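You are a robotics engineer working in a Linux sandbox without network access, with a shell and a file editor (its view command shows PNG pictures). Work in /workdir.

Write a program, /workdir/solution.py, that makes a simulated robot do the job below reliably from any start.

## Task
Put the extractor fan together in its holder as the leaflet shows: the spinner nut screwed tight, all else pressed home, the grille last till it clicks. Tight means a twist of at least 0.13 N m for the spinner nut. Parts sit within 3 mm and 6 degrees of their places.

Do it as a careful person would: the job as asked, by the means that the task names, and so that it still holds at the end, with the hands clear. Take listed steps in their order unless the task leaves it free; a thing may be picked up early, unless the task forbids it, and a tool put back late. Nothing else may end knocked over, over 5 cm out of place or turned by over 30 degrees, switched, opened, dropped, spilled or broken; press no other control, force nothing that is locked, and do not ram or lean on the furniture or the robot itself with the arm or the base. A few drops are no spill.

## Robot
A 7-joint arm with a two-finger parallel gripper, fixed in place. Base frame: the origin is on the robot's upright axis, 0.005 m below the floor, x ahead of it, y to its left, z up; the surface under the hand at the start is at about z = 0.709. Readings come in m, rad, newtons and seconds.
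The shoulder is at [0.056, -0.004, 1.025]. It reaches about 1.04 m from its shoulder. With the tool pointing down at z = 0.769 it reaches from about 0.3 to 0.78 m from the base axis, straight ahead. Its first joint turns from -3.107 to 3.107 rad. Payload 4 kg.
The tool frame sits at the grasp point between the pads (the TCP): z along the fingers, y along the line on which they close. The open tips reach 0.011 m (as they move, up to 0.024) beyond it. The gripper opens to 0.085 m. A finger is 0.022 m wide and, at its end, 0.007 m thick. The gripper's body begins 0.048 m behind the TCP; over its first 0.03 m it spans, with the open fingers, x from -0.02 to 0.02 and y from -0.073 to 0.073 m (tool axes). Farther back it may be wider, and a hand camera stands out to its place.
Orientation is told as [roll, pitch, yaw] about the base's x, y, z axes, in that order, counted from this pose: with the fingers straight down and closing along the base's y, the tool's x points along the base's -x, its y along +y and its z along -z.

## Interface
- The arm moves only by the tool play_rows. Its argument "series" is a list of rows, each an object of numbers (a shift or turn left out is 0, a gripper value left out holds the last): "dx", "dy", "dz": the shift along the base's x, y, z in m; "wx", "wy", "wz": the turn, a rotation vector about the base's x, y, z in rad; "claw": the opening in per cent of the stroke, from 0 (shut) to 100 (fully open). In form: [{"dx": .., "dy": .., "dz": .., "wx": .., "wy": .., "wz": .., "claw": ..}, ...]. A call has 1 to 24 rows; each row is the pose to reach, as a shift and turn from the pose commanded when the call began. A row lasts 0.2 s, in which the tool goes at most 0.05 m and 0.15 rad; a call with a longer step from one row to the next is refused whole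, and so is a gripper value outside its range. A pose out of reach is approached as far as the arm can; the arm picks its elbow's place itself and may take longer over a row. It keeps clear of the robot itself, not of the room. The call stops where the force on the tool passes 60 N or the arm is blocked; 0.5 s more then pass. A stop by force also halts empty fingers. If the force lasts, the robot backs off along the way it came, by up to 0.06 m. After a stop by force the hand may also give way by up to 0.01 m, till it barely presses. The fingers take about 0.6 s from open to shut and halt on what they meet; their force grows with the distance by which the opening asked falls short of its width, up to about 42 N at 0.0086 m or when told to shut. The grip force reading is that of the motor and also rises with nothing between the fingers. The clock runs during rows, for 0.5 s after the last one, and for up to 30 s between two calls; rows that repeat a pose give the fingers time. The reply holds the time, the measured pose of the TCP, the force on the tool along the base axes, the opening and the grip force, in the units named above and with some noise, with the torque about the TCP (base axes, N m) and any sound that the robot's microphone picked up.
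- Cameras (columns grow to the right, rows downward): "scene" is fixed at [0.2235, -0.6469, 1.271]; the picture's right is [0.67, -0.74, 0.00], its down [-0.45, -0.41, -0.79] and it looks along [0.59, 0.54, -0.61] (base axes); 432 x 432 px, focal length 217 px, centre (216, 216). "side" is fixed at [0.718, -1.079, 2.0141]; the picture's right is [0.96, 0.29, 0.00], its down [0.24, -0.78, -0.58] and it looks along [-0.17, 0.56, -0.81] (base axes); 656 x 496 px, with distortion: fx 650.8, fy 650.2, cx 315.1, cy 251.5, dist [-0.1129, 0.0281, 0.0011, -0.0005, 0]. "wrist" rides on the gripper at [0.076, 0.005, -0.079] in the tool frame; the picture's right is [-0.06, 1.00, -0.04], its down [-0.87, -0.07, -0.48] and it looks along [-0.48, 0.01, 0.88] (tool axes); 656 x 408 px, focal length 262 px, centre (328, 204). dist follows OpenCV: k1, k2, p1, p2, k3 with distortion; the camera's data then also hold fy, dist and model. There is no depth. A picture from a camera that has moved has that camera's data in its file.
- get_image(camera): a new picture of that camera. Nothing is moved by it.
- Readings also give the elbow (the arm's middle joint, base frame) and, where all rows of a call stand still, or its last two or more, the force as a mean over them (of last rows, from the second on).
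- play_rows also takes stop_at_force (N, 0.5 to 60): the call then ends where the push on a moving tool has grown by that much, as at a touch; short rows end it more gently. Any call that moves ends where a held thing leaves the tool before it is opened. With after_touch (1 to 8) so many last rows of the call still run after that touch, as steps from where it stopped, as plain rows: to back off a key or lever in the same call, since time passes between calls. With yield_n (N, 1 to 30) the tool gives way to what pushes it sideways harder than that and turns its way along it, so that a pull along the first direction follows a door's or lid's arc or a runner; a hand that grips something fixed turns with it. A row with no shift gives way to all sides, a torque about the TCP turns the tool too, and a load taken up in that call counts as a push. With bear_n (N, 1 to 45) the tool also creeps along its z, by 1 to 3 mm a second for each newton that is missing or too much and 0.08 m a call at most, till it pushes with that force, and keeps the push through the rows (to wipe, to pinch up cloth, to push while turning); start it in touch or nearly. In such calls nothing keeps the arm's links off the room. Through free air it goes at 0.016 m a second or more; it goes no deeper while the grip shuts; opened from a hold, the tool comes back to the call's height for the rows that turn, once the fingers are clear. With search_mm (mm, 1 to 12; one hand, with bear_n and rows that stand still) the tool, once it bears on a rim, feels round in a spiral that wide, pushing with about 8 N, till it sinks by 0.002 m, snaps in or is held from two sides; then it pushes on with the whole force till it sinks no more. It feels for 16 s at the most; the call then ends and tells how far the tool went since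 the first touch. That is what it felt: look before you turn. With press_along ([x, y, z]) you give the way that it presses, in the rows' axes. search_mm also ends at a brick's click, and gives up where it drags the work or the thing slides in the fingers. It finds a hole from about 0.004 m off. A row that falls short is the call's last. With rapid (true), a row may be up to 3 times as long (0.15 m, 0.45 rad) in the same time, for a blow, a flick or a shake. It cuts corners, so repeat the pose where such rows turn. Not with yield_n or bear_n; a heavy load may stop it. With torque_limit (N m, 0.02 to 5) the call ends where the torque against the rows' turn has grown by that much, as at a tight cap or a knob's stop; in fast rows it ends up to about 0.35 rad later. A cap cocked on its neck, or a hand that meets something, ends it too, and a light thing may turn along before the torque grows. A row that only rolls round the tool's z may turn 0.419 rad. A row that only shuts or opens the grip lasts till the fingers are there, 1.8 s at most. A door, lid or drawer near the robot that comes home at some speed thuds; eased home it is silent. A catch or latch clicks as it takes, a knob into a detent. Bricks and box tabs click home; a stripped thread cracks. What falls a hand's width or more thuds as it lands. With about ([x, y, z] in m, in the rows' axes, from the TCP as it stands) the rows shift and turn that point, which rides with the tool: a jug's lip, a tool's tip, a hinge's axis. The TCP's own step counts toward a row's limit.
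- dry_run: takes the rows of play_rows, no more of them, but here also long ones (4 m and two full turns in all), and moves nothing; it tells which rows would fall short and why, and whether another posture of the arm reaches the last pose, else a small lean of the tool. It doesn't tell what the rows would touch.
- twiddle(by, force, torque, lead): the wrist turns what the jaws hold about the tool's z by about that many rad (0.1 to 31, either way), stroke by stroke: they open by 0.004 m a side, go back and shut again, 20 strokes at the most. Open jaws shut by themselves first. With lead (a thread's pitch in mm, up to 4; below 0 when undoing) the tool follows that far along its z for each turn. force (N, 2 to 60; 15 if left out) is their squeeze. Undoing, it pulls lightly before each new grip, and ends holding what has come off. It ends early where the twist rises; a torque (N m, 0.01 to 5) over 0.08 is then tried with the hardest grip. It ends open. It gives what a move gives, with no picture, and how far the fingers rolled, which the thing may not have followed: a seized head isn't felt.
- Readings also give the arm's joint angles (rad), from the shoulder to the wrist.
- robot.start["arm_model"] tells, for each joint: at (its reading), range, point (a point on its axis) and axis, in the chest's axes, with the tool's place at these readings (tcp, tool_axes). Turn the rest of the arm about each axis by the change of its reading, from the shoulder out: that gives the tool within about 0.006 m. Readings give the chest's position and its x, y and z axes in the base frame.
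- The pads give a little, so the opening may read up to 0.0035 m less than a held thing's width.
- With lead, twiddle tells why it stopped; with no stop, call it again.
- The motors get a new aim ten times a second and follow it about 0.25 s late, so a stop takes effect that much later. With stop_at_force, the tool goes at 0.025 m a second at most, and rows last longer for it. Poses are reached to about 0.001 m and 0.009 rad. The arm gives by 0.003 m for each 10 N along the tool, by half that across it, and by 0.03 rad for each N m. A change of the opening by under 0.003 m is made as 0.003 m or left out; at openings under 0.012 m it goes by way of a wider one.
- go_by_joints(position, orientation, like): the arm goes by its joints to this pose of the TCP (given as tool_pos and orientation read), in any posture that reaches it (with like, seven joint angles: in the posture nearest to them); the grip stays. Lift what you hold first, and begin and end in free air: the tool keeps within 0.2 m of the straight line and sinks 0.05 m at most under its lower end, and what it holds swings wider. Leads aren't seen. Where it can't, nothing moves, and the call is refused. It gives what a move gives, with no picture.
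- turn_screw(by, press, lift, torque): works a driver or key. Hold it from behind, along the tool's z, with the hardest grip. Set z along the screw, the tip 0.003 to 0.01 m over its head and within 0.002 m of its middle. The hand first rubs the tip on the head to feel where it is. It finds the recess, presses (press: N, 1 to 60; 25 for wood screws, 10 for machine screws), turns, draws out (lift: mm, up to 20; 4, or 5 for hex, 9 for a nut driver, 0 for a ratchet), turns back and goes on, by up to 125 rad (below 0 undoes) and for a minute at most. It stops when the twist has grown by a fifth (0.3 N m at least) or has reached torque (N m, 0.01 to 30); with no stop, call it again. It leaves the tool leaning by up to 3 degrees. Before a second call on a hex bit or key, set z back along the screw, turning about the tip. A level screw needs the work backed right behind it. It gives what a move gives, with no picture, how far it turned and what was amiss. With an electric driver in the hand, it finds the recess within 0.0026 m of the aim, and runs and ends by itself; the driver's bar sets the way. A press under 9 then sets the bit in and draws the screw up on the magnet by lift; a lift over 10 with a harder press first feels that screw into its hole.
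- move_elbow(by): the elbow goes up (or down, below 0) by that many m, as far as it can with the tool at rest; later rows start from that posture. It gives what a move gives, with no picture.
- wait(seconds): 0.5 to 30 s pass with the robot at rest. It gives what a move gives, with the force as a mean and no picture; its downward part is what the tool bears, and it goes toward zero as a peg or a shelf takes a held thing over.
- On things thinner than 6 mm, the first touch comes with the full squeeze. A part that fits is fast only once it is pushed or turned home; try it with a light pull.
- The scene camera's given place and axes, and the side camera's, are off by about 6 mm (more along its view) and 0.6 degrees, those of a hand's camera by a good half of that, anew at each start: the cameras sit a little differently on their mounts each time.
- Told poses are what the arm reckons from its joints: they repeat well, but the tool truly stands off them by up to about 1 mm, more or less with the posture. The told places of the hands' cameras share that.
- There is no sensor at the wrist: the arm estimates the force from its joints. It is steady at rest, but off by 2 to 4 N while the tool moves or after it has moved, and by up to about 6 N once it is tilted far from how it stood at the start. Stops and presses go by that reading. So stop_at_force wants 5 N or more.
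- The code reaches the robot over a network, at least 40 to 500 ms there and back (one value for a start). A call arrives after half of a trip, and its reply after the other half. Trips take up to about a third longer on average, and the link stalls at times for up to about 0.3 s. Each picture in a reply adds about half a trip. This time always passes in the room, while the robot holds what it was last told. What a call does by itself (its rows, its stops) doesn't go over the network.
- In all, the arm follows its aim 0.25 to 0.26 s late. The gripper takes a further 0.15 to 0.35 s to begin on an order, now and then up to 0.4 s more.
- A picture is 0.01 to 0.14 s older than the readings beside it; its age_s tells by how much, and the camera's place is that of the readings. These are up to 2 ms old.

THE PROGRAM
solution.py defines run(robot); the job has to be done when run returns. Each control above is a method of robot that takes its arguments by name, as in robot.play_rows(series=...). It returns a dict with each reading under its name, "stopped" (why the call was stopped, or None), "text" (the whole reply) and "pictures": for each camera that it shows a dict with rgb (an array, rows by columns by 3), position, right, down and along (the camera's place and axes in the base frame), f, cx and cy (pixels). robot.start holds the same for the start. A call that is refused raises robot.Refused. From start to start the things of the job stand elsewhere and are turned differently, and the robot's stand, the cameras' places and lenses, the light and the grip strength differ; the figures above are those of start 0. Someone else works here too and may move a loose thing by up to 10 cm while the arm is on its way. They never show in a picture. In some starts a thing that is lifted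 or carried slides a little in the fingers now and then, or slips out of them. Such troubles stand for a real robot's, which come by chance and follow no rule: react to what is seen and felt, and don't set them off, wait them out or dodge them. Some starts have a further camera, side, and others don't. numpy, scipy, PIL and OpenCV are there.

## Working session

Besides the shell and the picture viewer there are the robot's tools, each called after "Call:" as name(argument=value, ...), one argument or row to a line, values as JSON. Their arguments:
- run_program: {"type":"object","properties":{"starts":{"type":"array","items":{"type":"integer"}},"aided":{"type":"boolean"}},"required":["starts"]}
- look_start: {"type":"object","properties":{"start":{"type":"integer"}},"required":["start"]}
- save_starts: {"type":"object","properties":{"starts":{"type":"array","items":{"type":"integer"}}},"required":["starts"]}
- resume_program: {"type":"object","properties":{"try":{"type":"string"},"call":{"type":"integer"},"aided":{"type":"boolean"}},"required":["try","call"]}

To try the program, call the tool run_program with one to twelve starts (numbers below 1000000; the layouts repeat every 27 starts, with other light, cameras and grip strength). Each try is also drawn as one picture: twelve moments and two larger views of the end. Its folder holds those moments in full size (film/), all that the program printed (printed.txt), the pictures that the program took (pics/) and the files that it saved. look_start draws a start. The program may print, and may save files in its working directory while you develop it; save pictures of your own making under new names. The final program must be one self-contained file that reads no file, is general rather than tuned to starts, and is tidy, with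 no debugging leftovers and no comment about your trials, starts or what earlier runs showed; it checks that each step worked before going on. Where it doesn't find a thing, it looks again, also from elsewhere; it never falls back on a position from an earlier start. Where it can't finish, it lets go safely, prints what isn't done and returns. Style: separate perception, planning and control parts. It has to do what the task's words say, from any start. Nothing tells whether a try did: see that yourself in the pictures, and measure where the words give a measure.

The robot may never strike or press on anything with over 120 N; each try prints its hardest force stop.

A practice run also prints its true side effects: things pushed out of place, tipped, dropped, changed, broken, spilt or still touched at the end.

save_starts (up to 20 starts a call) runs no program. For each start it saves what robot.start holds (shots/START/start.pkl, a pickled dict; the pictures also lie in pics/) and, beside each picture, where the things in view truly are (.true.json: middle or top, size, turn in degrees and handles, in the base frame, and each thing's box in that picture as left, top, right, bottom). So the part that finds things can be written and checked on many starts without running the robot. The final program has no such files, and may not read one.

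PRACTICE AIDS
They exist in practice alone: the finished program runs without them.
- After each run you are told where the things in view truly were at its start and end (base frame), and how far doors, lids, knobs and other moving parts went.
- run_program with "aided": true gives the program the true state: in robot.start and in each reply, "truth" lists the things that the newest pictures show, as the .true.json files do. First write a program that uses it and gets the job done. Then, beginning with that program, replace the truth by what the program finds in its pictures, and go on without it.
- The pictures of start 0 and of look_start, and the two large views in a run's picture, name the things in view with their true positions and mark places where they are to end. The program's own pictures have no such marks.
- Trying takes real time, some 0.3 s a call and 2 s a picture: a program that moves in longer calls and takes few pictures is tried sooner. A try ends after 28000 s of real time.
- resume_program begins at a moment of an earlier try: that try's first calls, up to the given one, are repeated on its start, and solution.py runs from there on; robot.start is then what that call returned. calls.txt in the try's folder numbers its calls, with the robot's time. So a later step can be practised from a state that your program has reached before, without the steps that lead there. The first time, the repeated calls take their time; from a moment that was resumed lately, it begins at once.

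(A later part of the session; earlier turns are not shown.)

```bash
cd /workdir && cat src/f_job.py
```

```text
# ======================================================================================
# The job
# ======================================================================================

def slanted(towards, angle):
    """A line of sight that leans from straight down towards a level direction."""
    return np.sin(angle) * unit(towards * [1, 1, 0]) - np.cos(angle) * Z


class Scout:
    """Moves the camera about, and keeps the scene up to date."""

    def __init__(self, arm):
        self.arm, self.tuning = arm, Tuning()
        self.scene = self.planner = None
        self.overviews = []

    def look(self):
        return View(self.arm.picture(), self.arm.pose, self.arm.gap, self.tuning)

    def travel(self, target, load=None):
        self.arm.swing(self.planner.way(self.arm.joints, target, self.arm.gap, load), target)

    def look_at(self, target, direction, distance, yaws=None):
        self.travel(self.planner.viewpoint(target, direction, distance, self.arm.joints, yaws))
        return self.look()

    def retuned(self, views):
        return [view.retuned(self.tuning) for view in views]

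    def rebuild(self, housing, kit, error=np.eye(4)):
        """Set the scene up anew for a pose and scale of the housing and a further error of the camera."""
        self.tuning = Tuning(self.tuning.mount @ error)
        self.tuning = learn_colours(self.retuned(self.overviews), housing, kit)
        self.overviews = self.retuned(self.overviews)
        table = Table(housing, housing[2, 3] - PLATE_HEIGHT * kit.tall, map(copy, self.overviews))
        self.scene = Scene(kit, housing, table)
        self.planner = Planner(self.arm.kinematics, self.scene, self.arm.camera[:3, 3])

    def overlook(self, azimuth, radius, height):
        """Look down from there, or from as far out as the arm easily gets."""
        kinematics = self.arm.kinematics
        column = shift([*kinematics.shoulder[:2], height]) @ turn(Z * azimuth)
        for out in np.arange(radius, 0.3, -0.02):
            pose = column @ shift(out * X) @ tool_axes(np.pi, 0.4)
            if (posture := kinematics.posture(pose)) is not None:
                with suppress(Refusal):
                    self.arm.swing(kinematics.route(self.arm.joints, posture), pose)
                break
        return self.look()

    def find_housing(self, height):
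        """Sweep round at that height until the housing shows, then place it from two sides."""
        level = height - 0.28
        sweeps = (-0.3, -1.0, 0.4, 1.1), (1.5, 0.75, 0.05, -0.65, -1.5)
        for azimuths, radius in itertools.product(sweeps, (0.47, 0.37, 0.55)):
            for azimuth in azimuths:
                view = self.overlook(azimuth, radius, height)
                if (pixels := spot_housing(view, level)) is None:
                    continue
                offset = view.on_level(pixels, level).mean(0) - self.arm.kinematics.shoulder
                out = np.clip(norm(offset[:2]) - 0.09, 0.35, 0.55)
                self.overviews = [view] + [self.overlook(heading(offset) + aside / out, out, height) for aside in (-0.085, 0.085)]
                if found := triangulate_housing(self.overviews, level):
                    housing, wide, error = found
                    return self.rebuild(housing, Kit(wide, wide), error)
        raise Setback("the housing is nowhere to be seen")

    def survey(self, depth=-0.09):
        """Views of the table from end to end."""
        table = self.scene.table
        return [self.look_at(apply(table.frame, (x, depth, 0)), -Z, 0.38) for x in (-0.44, -0.22, 0, 0.22, 0.44)]

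    def touch(self, point, margin):
        """The height of the surface at about that point, as the shut fingertips feel it."""
        arm = self.arm
        pose = self.planner.poke(point, 0, arm.kinematics.azimuth(point) + np.pi + np.array([0, 0.7, -0.7, 1.5, -1.5]))
        above = lifted(pose, self.planner.travel_level - point[2])
        self.travel(above)
        arm.move_to(lifted(pose, margin))
        met = arm.feel_down(2 * margin)
        height = point[2] + arm.height - pose[2, 3]
        arm.move_to(above)
        if not met:
            raise Setback("the fingertips met no surface")
        return height

    def measure_workplace(self, height):
        """Find housing, table and camera error from views all round, and the heights by touch."""
        self.find_housing(height)
        self.overviews += self.survey()
        self.rebuild(self.scene.housing, self.scene.kit)
        middle, close = self.scene.housing[:3, 3], self.overviews[:3]
        for spin, pitch, distance in ((-2.2, 0, 0.19), (-1.1, 0.5, 0.14), (0, 0, 0.15), (1.1, -0.1, 0.19), (2.2, 0.4, 0.14)):
            yaw = self.arm.kinematics.azimuth(middle) + np.pi + spin
            close.append(self.look_at(middle, tool_axes(yaw, pitch)[:3, :3] @ SIGHT, distance, [yaw]))
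        if not (found := triangulate_housing(self.retuned(close), middle[2])):
            raise Setback("the housing is not where it seemed to be")
        housing, wide, error = found
        self.rebuild(housing, Kit(wide, wide), error)

        def fit(level_spread, tall_spread):
            self.rebuild(*calibrate(self.retuned(close), self.scene.housing, self.scene.kit, level_spread, tall_spread))

        fit(5 * MM, 0.1)
        housing, kit = self.scene.housing, self.scene.kit
        self.arm.set_gap(0)
        plate = self.touch(apply(housing, kit.metres((50, -55, 0))), 0.008)
        table = self.touch(self.planner.barest_spot(), 0.025)
        self.rebuild(lifted(housing, plate - housing[2, 3]), Kit(kit.wide, (plate - table) / PLATE_HEIGHT))
        fit(0.001 * MM, 0.00001)
        self.search(self.retuned(self.overviews[3:]))
        self.scene.map_backdrop()

    def explore(self):
        """Get to know the workplace, from another height after a setback."""
        for height in self.arm.height + np.array([0.02, 0.07, 0.0]):
            try:
                return self.measure_workplace(height)
            except Setback as setback:
                print(f"workplace: {setback}")
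                self.arm.set_gap(FULL_GAP)
                self.arm.move_by(max(0.0, height - self.arm.height) * Z)
                self.tuning = Tuning()
        raise Impasse("the housing could not be made out")

    def search(self, views):
        """Find the parts that are missing in the views."""
        for part in SEARCH_ORDER:
            if part not in self.scene.poses() and (pose := search_part(part, views, self.scene)) is not None:
                self.scene.loose[part] = pose

    def review(self, view):
        """Follow the loose parts that the view shows to be no longer where they were."""
        scene, view = self.scene, view.behind([self.scene.holder_cloud(0)])
        for part, pose in scene.loose.items():
            if has_moved(part, scene.kit, view, pose, 8 * MM):
                found = search_part(part, [view], scene, scene.place(part, pose))
                scene.loose[part] = pose if found is None else found

    def guesses(self, part):
        """Poses at which to look for a part: where it was, then by turns on the table and on the larger things."""
        scene = self.scene
        for depth, perch in ((None, None), (-0.14, scene.housing), (0, scene.loose.get(GRILLE)), (-0.2, scene.housing)):
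            if depth is not None:
                self.search(self.survey(depth))
            if part in scene.loose:
                yield scene.loose.pop(part)
            if perch is not None:
                yield lifted(perch, 0.01)

    def inspect(self, part):
        """Find out exactly how the part lies. Returns the views of it."""
        scene = self.scene
        self.arm.set_gap(FULL_GAP)
        for pose in self.guesses(part):
            if not scene.on_table(part, pose):
                pose, views = self.look_all_round(part, scene.place(part, pose))
            if pose is not None and scene.on_table(part, pose):
                pose, views = self.look_on_table(part, scene.place(part, pose))
            if pose is not None:
                scene.loose[part] = pose
                return views
        raise Impasse(f"the {part.name} is nowhere to be seen")

    def look_all_round(self, part, place):
        """The pose, or None, of a part that fell near a place, and the views of it."""
        scene = self.scene
        target = np.array([*place[:2], scene.housing[2, 3]])
        sides = [turn(Z * (heading(self.arm.pose[:, 0]) + k * np.pi / 2))[:3, 0] for k in range(4)]
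        views = [self.look_at(target, slanted(side, 0.45), 0.17 + 1.2 * scene.kit.span(part)) for side in sides]
        return search_fallen(part, views, scene, place), views

    def sights(self, part, pose):
        """Lines of sight along which to make sure how a part lies: at faces that may be marked, then all round."""
        place = pose[:3, 3]
        inwards = heading(self.scene.housing[:3, 3] - place + 0.2 * (place - self.arm.kinematics.shoulder))
        faces = [pose[:3, :3] @ normal for normal in MARKED.get(part, ())]
        return ([slanted(face, 0.75) for face in faces if abs(face[2]) < 0.5]
                + [slanted(turn(Z * (inwards + aside))[:3, 0], 0.55) for aside in (0, 2.1, -2.1)])

    def look_on_table(self, part, place):
        """The pose, or None, of a part that lies on the table near a place, and the views of it."""
        scene, kit = self.scene, self.scene.kit
        view = self.look_at(place, -Z, 0.26)
        self.review(view)
        if (pose := search_part(part, [view], scene, place)) is None:
            return None, []
        views, tried = [view.behind([scene.holder_cloud(0)])], [Z]
        while sights := [sight for sight in self.sights(part, pose) if norm(tried - sight).min() > 0.5]:
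            tried.append(sights[0])
            view = self.look_at(apply(pose, kit.middle(part)), sights[0], max(0.2, 2.3 * kit.span(part)))
            views.append(view.behind([scene.holder_cloud(0)]))
            pose, score = find_pose(part, kit, views, scene.place(part, pose))
            if any(has_moved(part, kit, view, pose, 4 * MM) for view in views) and len(views) > 2:
                scene.loose[part] = lifted(pose, 0.01)
                raise Setback("it moved while being looked at, or does not lie flat")
            if part in MARKED:
                plain = marked_face(part, kit, views, pose)[0] > 0.14
            else:
                plain = part in (MOTOR, CAPACITOR) or flips_needed(pose) == 0
            if plain and score > GOOD_LIKENESS:
                break
        return right_way_up(part, scene, views, pose) if part in MARKED else pose, views


class Fitter:
    """Takes the parts, stands them up where needed, and fits them."""

    def __init__(self, arm, scout):
        self.arm, self.scout, self.scene, self.planner = arm, scout, scout.scene, scout.planner
        self.kit = self.scene.kit
        self.held = None        # the pose of the part in the tool frame

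    def install(self, part):
        """Bring the part home, trying afresh after setbacks."""
        move, pressed = None, False
        for _ in range(10):
            try:
                views = self.scout.inspect(part)
                if self.scene.in_mouth(part, self.scene.loose[part]) and part is not NUT and not pressed:
                    pressed = True
                    return self.finish(part, snapped=False)
                move = self.planner.next_move(part)
                self.pick(part, move, views)
                if move.mounts:
                    self.mount(part, move)
                    return self.finish(part, self.arm.heard_snap())
                self.put_down(part, move.target)
            except Setback as setback:
                print(f"{part.name}: {setback}")
                self.let_go(part, move)
        raise Impasse(f"the {part.name} could not be fitted")

    def pick(self, part, move, views):
        arm, scene = self.arm, self.scene
        pose = scene.loose[part]
        arm.set_gap(move.opening)
        self.scout.travel(lifted(pose @ move.hold, HOVER))
        if scene.on_table(part, pose):
            view = self.scout.look().behind([scene.holder_cloud(0)])
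            if has_moved(part, self.kit, view, pose, 3 * MM):
                raise Setback("it is no longer where it was")
            pose, _ = refine_pose(part, self.kit, views + [view], pose)
        arm.move_to(pose @ move.hold, step=0.005, stop_at_force=10)
        arm.expect_at(pose @ move.hold, 3 * MM)
        arm.grip(move.width)
        del scene.loose[part]
        self.held = shift(apply(inverse(arm.pose), (pose @ move.hold)[:3, 3]) * [1, 0, 1]) @ inverse(move.hold)
        if move.mounts:
            self.held, _ = track_held(part, self.kit, self.scout.look(), self.held, on_table=True)
        if part is NUT and scene.in_mouth(part, pose):
            self.screw_off()
        arm.move_by(HOVER * Z, step=0.015)

    def carry(self, part, target, rise):
        """Bring the part over the target pose, and see how it sits in the fingers there. Returns the view."""
        load = apply(self.held, self.kit.shape(part).edges[0][::3])
        self.scout.travel(lifted(target @ inverse(self.held), rise), load)
        view = self.scout.look()
        self.held, _ = track_held(part, self.kit, view, self.held)
        return view

    def put_down(self, part, target):
        arm = self.arm
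        self.carry(part, target, HOVER)
        arm.move_to(lifted(target @ inverse(self.held), 0.03), step=0.015)
        if not arm.feel_down(0.022, force=8, step=0.005):
            arm.feel_down(0.0085)
        self.scene.loose[part] = target
        self.release(0.014, HOVER)

    def release(self, play, rise):
        self.held = None
        self.arm.set_gap(self.arm.gap + play)
        self.arm.move_by(rise * Z, step=0.02)

    def let_go(self, part, move):
        """Get the hand empty and clear after a setback, and note where to look for the part."""
        arm = self.arm
        if arm.held_gap:
            try:
                arm.move_by(self.headroom(part) * Z, step=0.015)
                for target in self.planner.set_downs(part, move.target, inverse(self.held), move.width, arm.pose):
                    return self.put_down(part, target)
            except Setback as setback:
                print(f"{part.name}: {setback}")
        if arm.held_gap:
            arm.held_gap = None
            arm.feel_down(arm.height - self.scene.table.level, force=8, step=0.005)
        if self.held is not None:
            self.scene.loose[part] = arm.pose @ self.held
        self.release(0.007, self.headroom(part))

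    def headroom(self, part):
        """How far the hand has to rise to be clear of the fan with that part in it."""
        top = self.scene.seat(part)[2, 3] + part.height * self.kit.tall
        return max(0.0, max(self.planner.travel_level, top + 0.01) + 0.03 - self.arm.height)

    def mount(self, part, move):
        arm, scene = self.arm, self.scene
        seat = inverse(scene.housing) @ move.target
        for _ in range(3):
            home = self.line_up(part, seat)
            arm.sounds.clear()
            if self.screw_on(home) if part is NUT else self.push_in(part, home):
                break
            arm.move_by(0.015 * Z, step=0.005)
        else:
            raise Setback("it did not find its way in")
        scene.loose[part] = scene.seat(part)
        self.release(0.007, self.headroom(part))

    def line_up(self, part, seat):
        """Hold the part just over the mouth of its seat. Returns the tool's pose for when it is home."""
        arm, scene, planner = self.arm, self.scene, self.planner
        target = scene.housing @ seat
        view = self.carry(part, target, planner.travel_level - target[2, 3])
        if part is not GRILLE:
            scene.housing = track_housing(scene, view, [apply(arm.pose @ self.held, self.kit.shape(part).corners)])
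        home = scene.housing @ seat @ inverse(self.held)
        askew = norm(self.held[:2, 3]) > 1.5 * MM or angle_between(self.held[:3, 2], -Z) > 0.05
        in_reach = arm.kinematics.slack(home) > -4 * MM
        if (part is NUT and askew) or not (in_reach and planner.hand_fits(lifted(home, 1.5 * MM), arm.gap, scene.poses())):
            raise Setback("it has slid too far in the fingers")
        above = lifted(home, part.entry * self.kit.tall + 4 * MM)
        arm.move_to(above, step=0.012)
        arm.settle_at(above)
        arm.expect_at(above)
        return home

    def push_in(self, part, home):
        """Feel the part into its seat and press it home. Tells whether it found its way in."""
        arm, unloaded = self.arm, self.arm.force
        mouth = home[2, 3] + part.entry * self.kit.tall
        inside = home[2, 3] + 3.5 * MM if part is GRILLE else mouth - 2 * MM    # the grille can rock on a rim

        def goes_in(trial_force):
            """A tight seat yields a little to the trial force, a rim does not."""
            arm.press_down(7, unloaded)
            first = arm.height
            arm.press_down(trial_force, unloaded)
            if arm.height < max(first - 0.5 * MM, inside):
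                arm.press_hard(unloaded)
            last = arm.height
            arm.ease_off(unloaded)
            return arm.heard_snap() or last < inside

        arm.feel_down(arm.height - home[2, 3] + MM, force=7)
        if (part is not GRILLE or arm.height < inside) and goes_in(21):
            return True
        arm.feel_round(12, 4)
        arm.ease_off(unloaded)
        return arm.heard_snap() or (norm((arm.pose - home)[:2, 3]) < 6 * MM and goes_in(30))

    def screw_on(self, home):
        """Spin the nut down its thread, and tighten it with a last firm stroke."""
        arm = self.arm
        arm.feel_down(arm.height - home[2, 3] + MM)
        arm.held_gap = None
        for _ in range(6):
            arm.call("twiddle", by=25, force=20, torque=0.2, lead=THREAD_PITCH)
            if arm.stopped:
                break
        if abs(arm.height - home[2, 3]) > 6 * MM:
            raise Setback("it did not run down its thread")
        arm.move_to(shift(home[:3, 3]) @ tool_axes(heading(-arm.pose[:, 0])))
        arm.grip(NUT.hold_width * self.kit.wide)
        arm.held_gap = None
        if not arm.move_by(rotvec=-0.9 * Z, turn_step=0.04, torque_limit=0.45):
            raise Setback("it did not get tight")
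        return True

    def screw_off(self):
        """Undo a nut that sits on its thread, and hold it."""
        arm = self.arm
        arm.held_gap, width = None, NUT.hold_width * self.kit.wide
        for _ in range(5):
            arm.call("twiddle", by=-25, force=30, torque=0.8, lead=-THREAD_PITCH)
            if arm.gap < width + MM:
                return arm.grip(width)
        raise Setback("it does not come off its thread")

    def finish(self, part, snapped):
        """Make sure that a part in its seat is home, and note it as fitted."""
        self.scene.loose[part] = self.scene.seat(part)
        if not snapped:
            self.press_on_top(part)
        del self.scene.loose[part]
        self.scene.fitted.append(part)

    def press_on_top(self, part):
        """Press a part home with the fingertips, and check how high it stands then."""
        arm = self.arm
        gap = 0.012 if part is IMPELLER else 0.0
        top = apply(self.scene.seat(part), self.kit.metres((0, 0, part.height)))
        pose = self.planner.poke(top, gap, (heading(-arm.pose[:, 0]), arm.kinematics.azimuth(top) + np.pi))
        rise = part.entry * self.kit.tall + 8 * MM
        arm.sounds.clear()
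        arm.set_gap(gap)
        self.scout.travel(lifted(pose, max(rise, self.planner.travel_level - top[2])))
        arm.move_to(lifted(pose, rise), step=0.012)
        unloaded = arm.force
        arm.feel_down(rise + 6 * MM)
        if part is not NUT:
            arm.press_hard(unloaded)
        proud = arm.height - pose[2, 3]
        arm.ease_off(unloaded)
        arm.move_by(self.headroom(part) * Z, step=0.02)
        if abs(proud) > 2 * MM and not arm.heard_snap():
            raise Setback(f"its top is {proud / MM:.1f} mm off")


def run(robot):
    arm = Arm(robot)
    scout = Scout(arm)
    try:
        scout.explore()
        fitter = Fitter(arm, scout)
        for part in LEAFLET_ORDER:
            fitter.install(part)
        arm.move_by(0.05 * Z)
    except (Impasse, Setback) as reason:
        fitted = scout.scene.fitted if scout.scene else []
        missing = ", ".join(part.name for part in LEAFLET_ORDER if part not in fitted)
        print(f"Stopped, as {reason}. Not fitted: {missing}")
    else:
        print("The fan is assembled.")
```

```bash
cd /workdir && cat src/c3_parts.py
```

```text
# ======================================================================================
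# Perception: the loose parts
# ======================================================================================

UPRIGHT, ON_SIDE, ON_END, ON_HEAD = np.eye(4), turn(X * np.pi / 2), turn(Y * np.pi / 2), turn(X * np.pi)
MARKED = {TIMER: (Y, -Y, Z, -Z), TERMINAL: (Y, -Y, Z, -Z), SENSOR: (Z, -Z)}     # which face is the top, only a mark tells
SEARCH_ORDER = (GRILLE, IMPELLER, TIMER, TERMINAL, NUT, MOTOR, CAPACITOR, SENSOR)
FAIR_LIKENESS, GOOD_LIKENESS = 0.25, 0.38


@dataclass
class Scene:
    """What is known of the workplace."""
    kit: Kit
    housing: np.ndarray
    table: Table
    loose: dict = field(default_factory=dict)
    fitted: list = field(default_factory=list)

    def __post_init__(self):
        self.map_backdrop()

    def seat(self, part):
        return self.housing @ self.kit.seat(part)

    def holder_cloud(self, depth):
        return apply(self.housing, np.vstack(self.kit.block(HOLDER_HALF, HOLDER_HALF, -depth, 0).rings()))

    def poses(self):
        return {**self.loose, **{part: self.seat(part) for part in self.fitted}}

    def cloud(self, part):
        return apply(self.poses()[part], self.kit.shape(part).corners)

    def place(self, part, pose):
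        """The spot on the table under the part's middle."""
        return np.array([*apply(pose, self.kit.middle(part))[:2], self.table.level])

    def map_backdrop(self):
        """Take whatever large thing hides the table behind the holder, like the leaflet, as a steep slope."""
        table = self.table
        blind = ~table.bare & (apply(inverse(table.frame), table.cells)[..., 1] > HOLDER_HALF * self.kit.wide)
        if GRILLE in self.loose:
            blind &= self.kit.shape(GRILLE).distance(apply(inverse(self.loose[GRILLE]), table.cells)) > 0.012
        blind = grown(grown(blind, -9), 10)
        self.backdrop = np.minimum(2.2 * table.CELL * np.cumsum(blind, 0), 0.42) * blind

    def on_table(self, part, pose):
        distance, angle = apart(pose, self.kit.resting(part, levelled(part, pose), self.place(part, pose)))
        return distance < MM and angle < 0.03

    def in_mouth(self, part, pose):
        """Whether the part stands in its seat or right on its mouth."""
        pose, middle = inverse(self.seat(part)) @ pose, self.kit.middle(part)
        *aside, proud = apply(pose, middle) - middle
        twist = wrap(heading(pose[:, 0]), 2 * np.pi / part.symmetry) if part.symmetry else 0
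        straight = abs(twist) < 0.1 and angle_between(pose[:3, 2], Z) < 0.2
        return straight and norm(aside) < 3 * MM and proud < part.entry * self.kit.tall + 3 * MM

    def distance(self, points, poses):
        """Each point's distance, up to 3 cm, from table, housing and parts at the poses."""
        room = np.minimum(points[..., 2] - self.table.level, 0.03)
        for shape, pose in [(self.kit.housing, self.housing)] + [(self.kit.shape(part), poses[part]) for part in poses]:
            local = (points - pose[:3, 3]) @ pose[:3, :3]
            near = ((local > shape.corners.min(0) - 0.03) & (local < shape.corners.max(0) + 0.03)).all(-1)
            if near.any():
                room[near] = np.minimum(room[near], shape.distance(local[near]))
        return room


def likely_places(part, views, scene):
    """Spots on the table with a patch of the part's colour and about its size, the best first."""
    table, kit = scene.table, scene.kit
    covers = [scene.holder_cloud(PLATE_HEIGHT)] + [scene.cloud(other) for other in scene.loose if other is not part]
    cells = table.cells + 1.4 * kit.middle(part)
    tinted, seen = 0, 0
    for view in views:
        clear, pixels = view.behind(covers).clear, view.pixels(cells)
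        tint = view.tints[part.colours[0]] + 0.2 * (part is MOTOR) * view.tints["pale"]
        tinted, seen = tinted + sample(tint * clear, pixels), seen + sample(clear, pixels)
    share = np.float32(tinted / np.maximum(seen, 1) * grown(table.top, -2))
    if part is not GRILLE:
        share[scene.backdrop > 0.04] = 0
    size = (0.5 if part is GRILLE else 0.3) * kit.span(part) / table.CELL
    score = cv2.GaussianBlur(share, (0, 0), size) - cv2.GaussianBlur(share, (0, 0), 2.5 * size)
    score *= np.minimum(cv2.GaussianBlur(np.float32(table.bare), (0, 0), 2.5 * size + 3) / 0.45, 1) ** 2
    peaks = (score == cv2.dilate(score, np.ones((9, 9)))) & (score > 0.03)
    return table.cells[peaks][np.argsort(-score[peaks])]


def rests_of(part, kit):
    """The ways a part can lie, each with the turn after which it looks the same."""
    if part is GRILLE:
        return [(UPRIGHT, np.pi / 2)]
    if part is IMPELLER:
        return [(UPRIGHT, np.pi / 3), (ON_HEAD, np.pi / 3)]
    if part.symmetry:
        return [(UPRIGHT, np.pi), (ON_SIDE, np.pi), (ON_END, np.pi)]
    rests = [(UPRIGHT, 0), (ON_SIDE, 2 * np.pi)]
    if part is NUT:
        rests.append((turn(X * np.arctan2(6 * kit.tall, -5.6 * kit.wide)), 2 * np.pi))
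    return rests if part is MOTOR else rests + [(ON_HEAD, 0)]


def likeness(part, kit, views, pose, offsets=np.zeros((1, 3))):
    """From 0 to 1, how much the views look like the part at the pose shifted by each offset."""
    shape = kit.shape(part)
    edges, paint, spill = ([np.zeros((1, len(offsets)))] for _ in range(3))
    for view in views:
        to_camera = view.to_camera @ pose

        def at(points, aside=0):
            moved = view.flatten(apply(to_camera, points)[:, None] + offsets @ view.camera[:3, :3]) + aside
            moved = np.clip(np.rint(moved), 0, np.array(view.clear.shape[::-1]) - 1).astype(int)
            return moved[..., 1], moved[..., 0]

        points, pixels, normals = view.outline(shape, to_camera)
        if len(points) < 8:
            continue
        directions = np.rint(np.arctan2(normals[:, 1], normals[:, 0]) * 8 / np.pi).astype(int) % 8
        edges.append(view.edginess[(directions[:, None], *at(points))])
        beside = view.clear & ~grown(view.silhouette(shape.solids, pose), 2)
        for aside in (4 * normals, -4 * normals):
            outside = sample(beside, pixels + aside) > 0.5
            spill.append(view.tints[part.colours[0]][at(points[outside], aside[outside, None])])
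        points, numbers = shape.visible_skin(inverse(to_camera)[:3, 3])
        colours = np.take(part.colours, numbers, mode="clip")
        if part in MARKED:
            colours = np.where(points[:, 2] > 1.9 * kit.middle(part)[2], "marked", colours)
        shown = view.shows(view.pixels(apply(pose, points)))
        paint += [view.tints[colour][at(points[shown & (colours == colour)])] for colour in set(colours)]
    edges, paint, spill = (np.vstack(shares).mean(0) for shares in (edges, paint, spill))
    return edges * (0.1 + 0.9 * paint) * (1 - 0.6 * spill)


def find_pose(part, kit, views, place, rounds=3):
    """The best fitting pose of the part resting near a place, and its likeness."""
    reach = max(13.5 * MM, 0.2 * kit.span(part))
    steps = np.arange(-reach, reach + MM, 1.5 * MM)
    offsets = np.array([(x, y, 0) for x in steps for y in steps])
    fits = []
    for rest, period in rests_of(part, kit):
        yaws = np.arange(0, period + 1e-6, min(4.5 * MM / kit.span(part), 0.25))
        poses = [kit.resting(part, turn(Z * yaw) @ rest, place) for yaw in yaws]
        scores = np.array([likeness(part, kit, views, pose, offsets) for pose in poses])
        best_yaw, best_offset = np.unravel_index(scores.argmax(), scores.shape)
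        fits.append(refine_pose(part, kit, views, shift(offsets[best_offset]) @ poses[best_yaw]))
    pose, score = max(fits, key=lambda fit: fit[1])
    found = np.array([*apply(pose, kit.middle(part))[:2], place[2]])
    if rounds > 1 and norm(found - place) > 9 * MM:
        return find_pose(part, kit, views, found, rounds - 1)
    return pose, score


def refine_pose(part, kit, views, pose):
    """Slide and turn a resting part onto its edges in the views. Returns the pose and its likeness."""
    def moved(guess):
        return shift([*guess[:2], 0]) @ turned(pose, Z * guess[2], apply(pose, kit.middle(part)))

    spinning = part in (MOTOR, NUT, SENSOR) and abs(pose[2, 2]) > 0.5
    guess, _ = fit_edges(views, kit.shape(part), lambda guess, view: view.to_camera @ moved(guess),
                         (3 * MM, 3 * MM, 1e-6 if spinning else 0.1), (3, 2, 1.5))
    return moved(guess), float(likeness(part, kit, views, moved(guess))[0])


def has_moved(part, kit, view, pose, tolerance):
    """Whether the view shows enough of the part's place to tell that it is not there."""
    if view.share_shown(kit.shape(part), pose) < 0.6:
        return False
    seen, score = refine_pose(part, kit, [view], pose)
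    return score < 0.6 * FAIR_LIKENESS or norm(apply(seen, kit.middle(part)) - apply(pose, kit.middle(part))) > tolerance


def marking(part, kit, view, pose, normal):
    """How strongly a face shows a label, screws or a pale dot, or None if the view misses that face."""
    half = kit.metres(part.body) / 2
    centre = kit.middle(part) + normal * half
    if unit(view.eye - apply(pose, centre)) @ pose[:3, :3] @ normal < 0.42:
        return None
    strip = [[centre + half * (along * X + across * np.cross(normal, X)) for across in (-0.25, 0, 0.25)]
             for along in np.linspace(-0.8, 0.8, 33)]
    pixels = view.pixels(apply(pose, strip))
    if not view.shows(pixels).all():
        return None
    if part is SENSOR:
        return 0.25 * float(sample(view.tints["pale"], pixels[10:23]).mean())
    colours = sample(view.smooth, pixels).mean(1)
    trend = np.polynomial.polynomial.polyvander(np.linspace(-1, 1, len(colours)), 1)
    ripple = colours - trend @ np.linalg.lstsq(trend, colours, rcond=None)[0]
    return float(norm(ripple.std(0)) / (colours.mean() + 25))


def search_part(part, views, scene, expected=None):
    """The pose of a loose part anywhere in the views, or None. The expected place is tried first."""
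    best, best_score = None, FAIR_LIKENESS
    for place in itertools.chain([] if expected is None else [expected], likely_places(part, views, scene)[:6]):
        showing = [view.behind([scene.holder_cloud(0)]) for view in views if view.shows(view.pixels([place]))[0]]
        nearest = sorted(showing, key=lambda view: norm(view.eye - place))[:3]
        pose, score = find_pose(part, scene.kit, nearest, place)
        score *= min(1, 2 * sum(view.share_shown(scene.kit.shape(part), pose) for view in nearest))
        if score > best_score:
            best, best_score = pose, score
        if best_score > GOOD_LIKENESS:
            break
    return best


def likely_perches(part, views, scene, place):
    """Points in the air round a place that have the part's colour from all sides, the best first."""
    across = np.arange(-0.16, 0.16, Table.CELL)
    points = place + np.stack(np.meshgrid(across, across, np.arange(0, 0.16, Table.CELL)), -1)
    colour = "slotted" if part is GRILLE else part.colours[0]
    tinted = sum(view.values(view.tints[colour] & view.clear, points) for view in views)
    share = (tinted / np.maximum(sum(view.values(view.clear, points) for view in views), 3)) ** 3
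    room = scene.distance(points, scene.poses())
    size = 0.3 * scene.kit.span(part) / Table.CELL
    score = gaussian_filter(share * (room > 2 * MM), (size, size, min(size, 2)))
    peaks = (score == maximum_filter(score, 7)) & (score > 0.02)
    return points[peaks][np.argsort(-score[peaks])]


def anchor_of(part, kit):
    """The point of a part round which its telling colour lies."""
    return kit.middle(part) * (2 if part is GRILLE else 1)


def find_askew(part, kit, views, poses):
    """The best fitting pose of the part near any of those, free to shift and turn every way, and its likeness."""
    chance, anchor, span = np.random.default_rng(0), anchor_of(part, kit), kit.span(part)
    grid = np.array(list(itertools.product(range(-2, 3), range(-2, 3), range(-6, 7, 2))))

    def placed(pose, offsets):
        scores = likeness(part, kit, views, pose, offsets)
        return shift(offsets[scores.argmax()]) @ pose, scores.max()

    def refined(pose):
        def moved(guess):
            return pose @ shift(anchor) @ nudge(guess) @ shift(-anchor)

        guess, _ = fit_edges(views, kit.shape(part), lambda guess, view: view.to_camera @ moved(guess),
                             [0.1 * span] * 3 + [0.1] * 3, np.geomspace(2 + 100 * span, 1.5, 5))
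        return placed(moved(guess), np.zeros((1, 3)))

    for step, count, wobble in ((2 * MM + span / 40, 16, 0.3), (1.5 * MM, 10, 0.12), (MM, 4, 0)):
        best = sorted((placed(pose, step * grid) for pose in poses), key=lambda fit: -fit[1])[:count]
        best += [refined(pose) for pose, _ in best[:4]]
        poses = [turned(pose, chance.normal(0, spread, 3), apply(pose, anchor))
                 for pose, _ in best for spread in np.linspace(0, wobble, 7)]
    return max(best, key=lambda fit: fit[1])


def search_fallen(part, views, scene, place):
    """The pose of a part that fell near a place: on the table, into its seat, or on something. None if unseen."""
    kit = scene.kit
    attitudes = Rotation.from_quat(np.random.default_rng(0).normal(size=(3000, 4))).as_matrix()
    attitudes = [axes for axes in attitudes if part is not GRILLE or axes[2, 2] > 0.75][:300]
    seated = [lifted(scene.seat(part), proud * kit.tall) @ turn(Z * spin)
              for proud in np.arange(0, part.entry + 5, 8) for spin in np.arange(0, 1.1, 0.15)]
    tumbled = [[frame(axes, point - axes @ anchor_of(part, kit)) for axes in attitudes]
               for point in likely_perches(part, views, scene, place)[:3]]
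    best = search_part(part, views, scene, place)
    best_score = FAIR_LIKENESS if best is None else 1.2 * likeness(part, kit, views, best)[0]
    for poses in tumbled[:1] + [seated] + tumbled[1:]:
        if best_score > 0.55:
            break
        pose, score = find_askew(part, kit, views, poses)
        room = scene.distance(apply(pose, kit.shape(part).corners), scene.poses()).min()
        if score > best_score and room > -4 * MM:
            best, best_score = pose, score
    if best is not None and part in PLUG_INS and best[2, 2] < -0.5:
        return best @ shift(2 * kit.middle(part)) @ ON_HEAD
    return best


def marked_face(part, kit, views, pose):
    """The face that most likely is marked: the marking's strength, and the face's normal.

    A face that no view shows counts as faintly marked, the one on the table least so.
    """
    faces = []
    for normal in MARKED[part]:
        strengths = [mark for view in views if (mark := marking(part, kit, view, pose, normal)) is not None]
        faces.append((np.mean(strengths) if strengths else 0.07 + 0.015 * pose[2, :3] @ normal, normal))
    return max(faces, key=lambda face: face[0])


def right_way_up(part, scene, views, pose):
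    """The part's pose with its z out of the marked face."""
    _, normal = marked_face(part, scene.kit, views, pose)
    attitude = pose @ frame(np.c_[X, np.cross(normal, X), normal])
    return refine_pose(part, scene.kit, views, scene.kit.resting(part, attitude, scene.place(part, pose)))[0]


def track_held(part, kit, view, held, on_table=False):
    """The pose in the tool frame of a part between the pads. Once lifted, it mostly slides downwards."""
    down = unit(-view.tool[2, :3] * [1, 0, 1])
    pads = frame(np.c_[np.cross(Y, down), Y, down], (tip_reach(view.gap) - 0.006) * Z)
    twist = 0.02 if part in (GRILLE, IMPELLER) else 0.001

    def slid(motion, pose):
        return pads @ nudge(motion) @ inverse(pads) @ pose

    def refined(pose, spread):
        motion, support = fit_edges([view], kit.shape(part), lambda guess, _: view.to_camera @ view.tool @ slid(guess, pose), spread)
        return slid(motion, pose), support

    if on_table:
        return refined(held, [(0.3 if part is GRILLE else 2) * MM, 0.1 * MM, 0.01 * MM, 0.001, 0.001, twist])
    slides = np.array([(x, 0, z) for x in np.arange(-6, 6.1) for z in np.arange(-4, 12.1, 0.5)]) * MM
    pitches = np.arange(-0.42, 0.43, 0.06)
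    poses = [slid([0, 0, 0, 0, pitch, 0], held) for pitch in pitches]
    offsets = slides @ pads[:3, :3].T
    scores = np.array([likeness(part, kit, [view], view.tool @ pose, offsets @ view.tool[:3, :3].T) for pose in poses])
    oddness = np.interp(slides[:, 0] / MM, (-2, 0, 2), (0.7, 0, 0.7)) + np.interp(slides[:, 2] / MM, (-2, 0, 2), (0.5, 0, 0.15))
    oddness = oddness + np.interp(pitches, (-0.1, 0, 0.1), (0.6, 0, 0.6))[:, None]
    best_pitch, best_slide = np.unravel_index((scores / (1 + oddness)).argmax(), scores.shape)
    return refined(shift(offsets[best_slide]) @ poses[best_pitch], [0.1 * MM, 0.1 * MM, MM, 0.001, 0.005, twist])


def track_housing(scene, view, covers=()):
    """The housing's pose by a view; it has some play in its holder."""
    view = view.behind([*covers, *(scene.cloud(part) for part in scene.fitted)])

    def moved(guess):
        return scene.housing @ shift([*guess[:2], 0]) @ turn(Z * guess[2])

    guess, support = fit_edges([view], scene.kit.housing, lambda guess, _: view.to_camera @ moved(guess), (0.3 * MM, 0.3 * MM, 0.003))
    return moved(guess) if support > 0.45 else scene.housing
```

```bash
cd /workdir && cat src/d_planning.py src/e_control.py
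```

```text
# ======================================================================================
# Planning
# ======================================================================================

SIGHT = np.array([-np.sin(0.35), 0, np.cos(0.35)])      # from the camera past the fingertips, in tool axes
HOVER = 0.055
DETOURS = (((), 0), ((0.5,), 0.04), ((0,), 0.05), ((0, 1), 0.05),      # where on a way to rise, and how far
           ((0, 0.5, 1), 0.1), ((0, 0.3, 0.7, 1), 0.17))


@dataclass
class Move:
    """Take a part with the tool at the hold (in the part's frame) and bring it to the target pose."""
    hold: np.ndarray
    width: float
    opening: float
    target: np.ndarray
    mounts: bool = False


def lifted(pose, rise):
    return shift(rise * Z) @ pose


def flips_needed(pose):
    return round(angle_between(pose[:3, 2], Z) / (np.pi / 2))


class Planner:
    """Chooses poses for looking, gripping and putting down that are in reach and touch nothing."""

    def __init__(self, kinematics, scene, eye):
        self.kinematics, self.scene, self.eye = kinematics, scene, eye

    @property
    def travel_level(self):
        """The height over which nothing stands but the backdrop."""
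        return self.scene.housing[2, 3] + 22 * self.scene.kit.tall + 0.018

    def clearance(self, points, poses):
        """Each point's distance, up to 3 cm, from the backdrop and the scene with the parts at the poses."""
        table = self.scene.table
        over_backdrop = points[:, 2] - table.level - table.values(self.scene.backdrop, points)
        return np.minimum(over_backdrop, self.scene.distance(points, poses))

    def hand_fits(self, tool, gap, poses, margin=0.0):
        points, room = hand_points(round(gap / MM))
        return bool((self.clearance(apply(tool, points), poses) > room + margin).all())

    def reaches(self, tool, rise):
        return all(self.kinematics.posture(lifted(tool, height)) is not None for height in (0, rise))

    def way(self, joints, goal, gap, load=None):
        """Postures that lead from the joint angles to the goal pose, with the hand and its load clear."""
        end, poses = self.kinematics.posture(goal), self.scene.poses()
        if end is None:
            raise Setback("a pose is out of reach")

        def room(angles):
            points = hand_points(round(gap / MM))[0]
            points = points if load is None else np.vstack([points, load])
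            return self.clearance(apply(self.kinematics.tool_at(angles), points), poses).min()

        needed, ways = min(0.015, room(joints) - 0.003, room(end) - 0.003), []
        for shares, rise in DETOURS:
            stops = [joints] + [self.kinematics.raised(joints + s * (end - joints), rise) for s in shares] + [end]
            postures = [angles for leg in zip(stops, stops[1:]) for angles in self.kinematics.route(*leg)]
            path = [angles for a, b in zip([joints] + postures, postures)
                    for angles in np.linspace(a, b, 3 + int(np.abs(b - a) @ (30, 30, 15, 20, 10, 10, 4)))]
            ways.append((min(map(room, path)), postures))
            if ways[-1][0] > needed:
                break
        return max(ways, key=lambda way: way[0])[1]

    def viewpoint(self, target, direction, distance, joints, yaws=None):
        """A tool pose from which the camera sees the target from about that direction and distance."""
        options = []
        for yaw, pitch in itertools.product(np.arange(24) * np.pi / 12 if yaws is None else yaws, np.arange(-0.5, 0.85, 0.1)):
            axes = tool_axes(yaw, pitch)
            sight, eye = axes[:3, :3] @ SIGHT, axes[:3, :3] @ self.eye
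            lowest = apply(axes, hand_points(85)[0])[:, 2].min()
            length = max(distance, (self.travel_level - lowest + eye[2] - target[2]) / -sight[2])
            tool = shift(target - length * sight - eye) @ axes
            if (angles := self.kinematics.posture(tool)) is not None:
                cost = angle_between(sight, direction) + 0.04 * np.abs(angles - joints).sum() + length - distance
                options.append((cost, tool, target - np.outer(np.arange(0.02, 0.2, 0.01), sight)))
        if options:
            costs, tools, rays = (np.array(column) for column in zip(*options))
            hidden = self.scene.kit.housing.distance(apply(inverse(self.scene.housing), rays)).min(1) < 0.01
            for tool in tools[np.argsort(costs + 0.6 * hidden)]:
                if self.hand_fits(tool, FULL_GAP, self.scene.poses(), 0.008):
                    return tool
        raise Setback("there is no way to look at it")

    def poke(self, point, gap, yaws):
        """A tool pose with the fingertips pressing on the point, as upright as the arm's reach allows."""
        for pitch, yaw in itertools.product((0, 0.15, -0.15, 0.3, -0.3, 0.45, -0.45, 0.6, -0.6), yaws):
            tool = shift(point) @ tool_axes(yaw, pitch) @ shift((np.sign(pitch) * PAD_HALF_WIDTH, 0, PAD_GIVE - tip_reach(gap)))
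            if self.reaches(tool, HOVER) and self.hand_fits(lifted(tool, 5 * MM), gap, self.scene.poses()):
                return tool
        raise Setback("the fingertips cannot get there")

    def next_move(self, part):
        """The first of the fewest moves that get a loose part into its seat. One that lies askew goes by the table."""
        seatings = self.seatings(part)

        def first_move(pose, restagings):
            flips = flips_needed(levelled(part, pose))
            if flips > restagings:
                return None
            if restagings == 0:
                return self.mounting(part, pose, seatings)
            moves = itertools.islice(self.restagings(part, pose, flips == restagings), 60)
            return next((move for move in moves if first_move(move.target, restagings - 1)), None)

        pose = self.scene.loose[part]
        for count in (0, 1, 2, 3) if part is GRILLE or self.scene.on_table(part, pose) else (1, 2, 3, 0):
            if best := first_move(pose, count):
                return best
        raise Setback("there is no way to take it")

    def opening(self, part, pose, hold, width, plays=(0.018, 0.011, 0.006)):
        """The widest gap at which the hand can come down round the part at the pose, or None."""
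        poses = {**self.scene.poses(), part: pose}
        for gap in (min(width + play, FULL_GAP) for play in plays):
            if all(self.hand_fits(lifted(pose @ hold, rise), gap, poses) for rise in (0, 0.008, 0.016)):
                return gap
        return None

    def seats_well(self, part, seat, hold, width):
        rise = self.travel_level - seat[2, 3]
        return self.reaches(seat @ hold, rise) and self.opening(part, seat, hold, width, [0.007]) is not None

    def seatings(self, part):
        """The holds and seat poses of the plainest kind that works: straight down across the part, if it can."""
        kit, boxy = self.scene.kit, part.symmetry == 2
        seats = [self.scene.seat(part) @ turn(Z * angle) for angle in np.linspace(0, 2 * np.pi, part.symmetry or 12, endpoint=False)]
        for lean, lengthwise in itertools.product((0, 0.15, 0.3, 0.45) if part is not NUT else [0], range(1 + boxy)):
            width = (part.body[0] if lengthwise else part.hold_width) * kit.wide
            tips = part.hold_above * kit.tall + 2.2 * MM + PAD_HALF_WIDTH * np.sin(lean)
            holds = [shift(tips * Z) @ tool_axes(step * np.pi / 12, pitch) @ shift(-tip_reach(width) * Z)
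                     for step in range(6 * lengthwise, 24, 12 if boxy else 1) for pitch in {lean, -lean}]
            if any(self.seats_well(part, seats[0], hold, width) for hold in holds):
                return [(hold, width, seat) for hold in holds for seat in seats]
        raise Setback("the hand cannot get to its seat")

    def mounting(self, part, pose, seatings):
        """The move of an upright part to its seat in which the hand turns least, or None."""
        def cost(seating):
            tools = pose @ seating[0], seating[2] @ seating[0]
            first, last = (wrap(heading(tool[:, 0]) - self.kinematics.azimuth(tool[:, 3])) for tool in tools)
            return 1.5 * abs(first - last) + abs(last)

        openings = {}
        for hold, width, seat in sorted(seatings, key=cost):
            if id(hold) not in openings:
                openings[id(hold)] = self.reaches(pose @ hold, HOVER) and self.opening(part, pose, hold, width)
            if openings[id(hold)] and self.seats_well(part, seat, hold, width):
                return Move(hold, width, openings[id(hold)], seat, mounts=True)
        return None

    def pinches(self, part, pose):
        """Ways to close the fingers level on the resting part: the direction, the width, and how far off its middle."""
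        sizes, middle = self.scene.kit.metres(part.body), np.zeros(3)
        if part.symmetry == 2:
            level = [k for k in range(3) if abs(pose[2, k]) < 0.5]
            return [(sign * pose[:3, k], sizes[k], share * sizes[0] * X) for k in level for sign in (1, -1)
                    for share in ((0, 0.33, -0.33) if k and 0 in level else [0])]
        if flips_needed(pose) == 1:
            ways = [(unit(np.cross(pose[:3, 2], Z)), sizes[0], middle)]
            ways += [(pose[:3, 2], sizes[2], pose[2, :3] * 0.015 * (part is MOTOR))]
            return [(sign * across, width, aside) for across, width, aside in ways for sign in (1, -1)]
        width = part.hold_width * self.scene.kit.wide if part is GRILLE else sizes[0]
        return [(turn(Z * k * np.pi / 6)[:3, 0], width, middle) for k in range(12)]

    def hold_for(self, part, axes, width, aside, ups):
        """The hold with those axes in the part's frame, as deep as the fingertips may go with each way up."""
        kit = self.scene.kit
        tips = kit.middle(part) + aside + 0.007 * axes[:, 2]
        for up in ups:
            floor = part.hold_above * kit.tall if part in (IMPELLER, GRILLE) else (kit.shape(part).corners @ up).min()
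            least = floor + 2 * MM + PAD_HALF_WIDTH * abs(axes[:, 0] @ up) + (width / 2 + 0.013) * abs(axes[:, 1] @ up)
            tips = tips + up * max(0.0, least - tips @ up)
        return frame(axes, tips - tip_reach(width) * axes[:, 2])

    def restagings(self, part, pose, flipping):
        """Moves that put the part on a free spot, if flipping a quarter turn nearer to upright; the best first."""
        grips, level = [], levelled(part, pose)
        backs = [0] if self.scene.on_table(part, pose) else (0, 3 * MM, 6 * MM)
        for (across, width, aside), side in itertools.product(self.pinches(part, level), (1, -1)):
            attitude = turn(-side * flipping * across * np.pi / 2) @ level
            on_end = part.symmetry == 2 and abs(attitude[2, 0]) > 0.5
            if flipping and (flips_needed(attitude) >= flips_needed(level) or on_end):
                continue
            rolls = [0] if flipping or part in (IMPELLER, GRILLE) else (0, 0.13, -0.13, 0.26, -0.26)
            pitches = (0.48, 0.62, 0.95, 1.09) if flipping else (0, 0.2, 0.35, 0.5, 0.65, 0.8, 0.95, 1.1)
            for pitch, roll in itertools.product(pitches, rolls):
                axes = turn(roll * np.cross(across, Z)) @ tool_axes(heading(across) - np.pi / 2, side * pitch)
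                hold = self.hold_for(part, level[:3, :3].T @ axes[:3, :3], width, aside, (level[2, :3], attitude[2, :3]))
                cost = pitch + 8 * abs(roll) + 4 * width + 30 * norm(aside)
                grips += [(cost + 100 * back, hold @ shift(-back * Z), width, attitude) for back in backs]
        for _, hold, width, attitude in sorted(grips, key=lambda grip: grip[0]):
            if self.reaches(pose @ hold, HOVER) and (opening := self.opening(part, pose, hold, width)):
                for target in itertools.islice(self.set_downs(part, attitude, hold, width, pose @ hold), 20):
                    yield Move(hold, width, opening, target)

    def barest_spot(self):
        """The spot in easy reach that is farthest from anything that is not table."""
        table = self.scene.table
        easy = np.abs(norm(table.cells[..., :2] - self.kinematics.shoulder[:2]) - 0.48) < 0.11
        room = cv2.distanceTransform(np.uint8(grown(grown(table.empty, 1), -1)), cv2.DIST_L2, 3)
        return table.cells[easy][room[easy].argmax()]

    def free_spots(self, part, near):
        """Spots on the table in easy reach with room round them, the best first."""
        scene, table = self.scene, self.scene.table
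        cells = table.cells[::5, ::5].reshape(-1, 3)
        inland = cv2.distanceTransform(np.uint8(table.top & (scene.backdrop == 0)), cv2.DIST_L2, 3)
        things = [(scene.kit.housing, scene.housing)]
        things += [(scene.kit.shape(other), pose) for other, pose in scene.loose.items() if other is not part]
        room = np.min([shape.distance(apply(inverse(pose), cells + 0.008 * Z)) for shape, pose in things], 0)
        room = np.minimum(room, table.values(inland, cells) * table.CELL) - scene.kit.span(part)
        radius = norm(cells[:, :2] - self.kinematics.shoulder[:2])
        costs = norm(cells[:, :2] - near[:2]) + 5 * np.maximum(0.06 - room, 0) + 3 * np.maximum(abs(radius - 0.5) - 0.1, 0)
        spots = []
        for index in np.argsort(costs):
            if room[index] > 0.012 and len(spots) < 8 and all(norm(cells[index] - spot) > 0.05 for spot in spots):
                spots.append(cells[index])
        return spots

    def set_downs(self, part, attitude, hold, width, tool):
        """Poses on the table in that attitude, but for the yaw, to which the part can go from the tool pose."""
        start = self.kinematics.posture(tool)
        for spot in self.free_spots(part, tool[:3, 3]):
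            targets = [self.scene.kit.resting(part, turn(Z * k * np.pi / 6) @ attitude, spot) for k in range(12)]
            targets = [target for target in targets if self.reaches(target @ hold, HOVER)]
            if start is not None:
                targets.sort(key=lambda target: np.abs(self.kinematics.posture(target @ hold) - start).sum())
            yield from (target for target in targets if self.opening(part, target, hold, width, [0.014]))


# ======================================================================================
# Control
# ======================================================================================

class Arm:
    """Motions of the arm and the fingers, with the newest readings."""

    def __init__(self, robot):
        self.robot = robot
        self.kinematics = Kinematics(robot.start)
        self.sounds = []
        self.held_gap = None
        self.read(robot.start)
        self.camera = inverse(self.pose) @ camera_of(robot.start["pictures"]["wrist"])

    def read(self, reply):
        axes = Rotation.from_euler("xyz", reply["orientation"]).as_matrix()
        self.pose = frame(axes, reply["tool_pos"]) @ TOOL_DOWN
        self.joints = np.array(reply["joint angles"])
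        self.force = np.array(reply["force"])
        self.gap = reply["finger_gap"]
        self.stopped = reply["stopped"]
        self.sounds += re.findall(r"heard: (.*)", reply["text"])

    @property
    def height(self):
        return self.pose[2, 3]

    def call(self, control, **arguments):
        try:
            reply = getattr(self.robot, control)(**arguments)
        except self.robot.Refused as refusal:
            raise Refusal(f"{control} was refused: {refusal}") from None
        self.read(reply)
        if self.held_gap and (self.gap < 0.4 * self.held_gap or "left the tool" in (self.stopped or "")):
            self.held_gap = None
            raise Setback("it left the fingers")
        return reply

    def move_by(self, offset=(0, 0, 0), rotvec=(0, 0, 0), step=0.035, turn_step=0.12, gap=None, **options):
        """Go in a straight line, at a step per row. Tells whether something stopped the move."""
        motion = np.r_[offset, rotvec]
        count = max(1, int(np.ceil(max(norm(motion[:3]) / step, norm(motion[3:]) / turn_step))))
        claw = {} if gap is None else {"claw": float(np.clip(100 * gap / FULL_GAP, 0, 100))}
        for done in range(0, count, 24):
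            rows = [dict(zip(("dx", "dy", "dz", "wx", "wy", "wz"), (motion * (row + 1) / count).tolist()), **claw)
                    for row in range(min(24, count - done))]
            self.call("play_rows", series=rows, **options)
            if self.stopped:
                return True
        return False

    def move_to(self, target, share=1.0, **options):
        offset, rotvec = target[:3, 3] - self.pose[:3, 3], rotvec_of(target @ inverse(self.pose))
        return self.move_by(share * offset, share * rotvec, **options)

    def expect_at(self, target, tolerance=0.004):
        distance, angle = apart(self.pose, target)
        if distance > tolerance or angle > 0.06:
            raise Setback(f"the hand ended {distance / MM:.0f} mm short of its aim")

    def settle_at(self, target, tolerance=0.35 * MM):
        """Close in on a pose in free air. Small moves overshoot, so each goes part of the way."""
        for _ in range(4):
            if norm(self.pose[:2, 3] - target[:2, 3]) < tolerance and apart(self.pose, target)[1] < 0.008:
                return
            self.move_to(target, share=0.5 if apart(self.pose, target)[0] < 2 * MM else 1.0)

    def swing(self, postures, target):
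        """Go by the joints through the postures; the last of them is that of the target pose."""
        for angles in postures[:-1]:
            self.swing_to(angles, self.kinematics.tool_at(angles))
        self.swing_to(postures[-1], target)

    def swing_to(self, angles, pose, splits=3):
        """One move by the joints, or its two halves if the robot finds no way for the whole."""
        orientation = Rotation.from_matrix((pose @ TOOL_DOWN)[:3, :3]).as_euler("xyz")
        try:
            self.call("go_by_joints", position=pose[:3, 3].tolist(), orientation=orientation.tolist(),
                      like=angles.tolist())
        except Refusal:
            if not splits:
                raise
            middle = (self.joints + angles) / 2
            self.swing_to(middle, self.kinematics.tool_at(middle), splits - 1)
            self.swing_to(angles, pose, splits - 1)
        self.expect_at(pose, 0.02)

    def feel_down(self, depth, force=6, step=0.002):
        """Go down until something pushes back that hard. Tells whether anything did."""
        return self.move_by(-depth * Z, step=step, stop_at_force=force)

    def add_load(self, force):
        """Move the aim so that the force on the blocked tool grows by that much."""
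        self.move_by(*self.kinematics.give(self.joints, -force), step=0.005)

    def press_down(self, force, unloaded):
        """Push straight down, harder and harder, up to that force or until something snaps."""
        for _ in range(10):
            lack = force * Z - (self.force - unloaded)
            if lack[2] < 2.5 or self.heard_snap():
                return
            self.add_load(np.clip(lack * (0.7, 0.7, 1), -11, 11))

    def press_hard(self, unloaded):
        """Push down as hard as the robot will, unless something snaps before."""
        self.press_down(30, unloaded)
        for _ in range(3):
            before = self.height
            if not self.heard_snap():
                self.call("play_rows", series=[{"dz": 0.0}] * 8, bear_n=45, press_along=[0, 0, -1])
            if self.height > before - 1.5 * MM:
                return

    def heard_snap(self):
        return any("snap" in sound or "click" in sound for sound in self.sounds)

    def feel_round(self, push, radius_mm):
        """Bear down and feel round in a spiral for a hole."""
        self.call("play_rows", series=[{"dz": 0.0}] * 2, bear_n=push, search_mm=radius_mm, press_along=[0, 0, -1])

    def ease_off(self, unloaded):
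        """Give way to what pushes on the hand, until the force is near its unloaded reading."""
        for _ in range(5):
            push = self.force - unloaded - 2 * Z
            if norm(push) < 4.5:
                return
            self.add_load(-0.7 * push)

    def set_gap(self, gap):
        self.held_gap = None
        self.move_by(gap=gap)

    def grip(self, width):
        """Shut the fingers on something of about that width."""
        self.set_gap(0)
        if abs(self.gap - width) > max(2.5 * MM, 0.12 * width):
            raise Setback(f"the fingers shut to {self.gap / MM:.1f} mm instead of {width / MM:.1f} mm")
        self.held_gap = self.gap

    def picture(self):
        return self.robot.get_image(camera="wrist")["pictures"]["wrist"]
```

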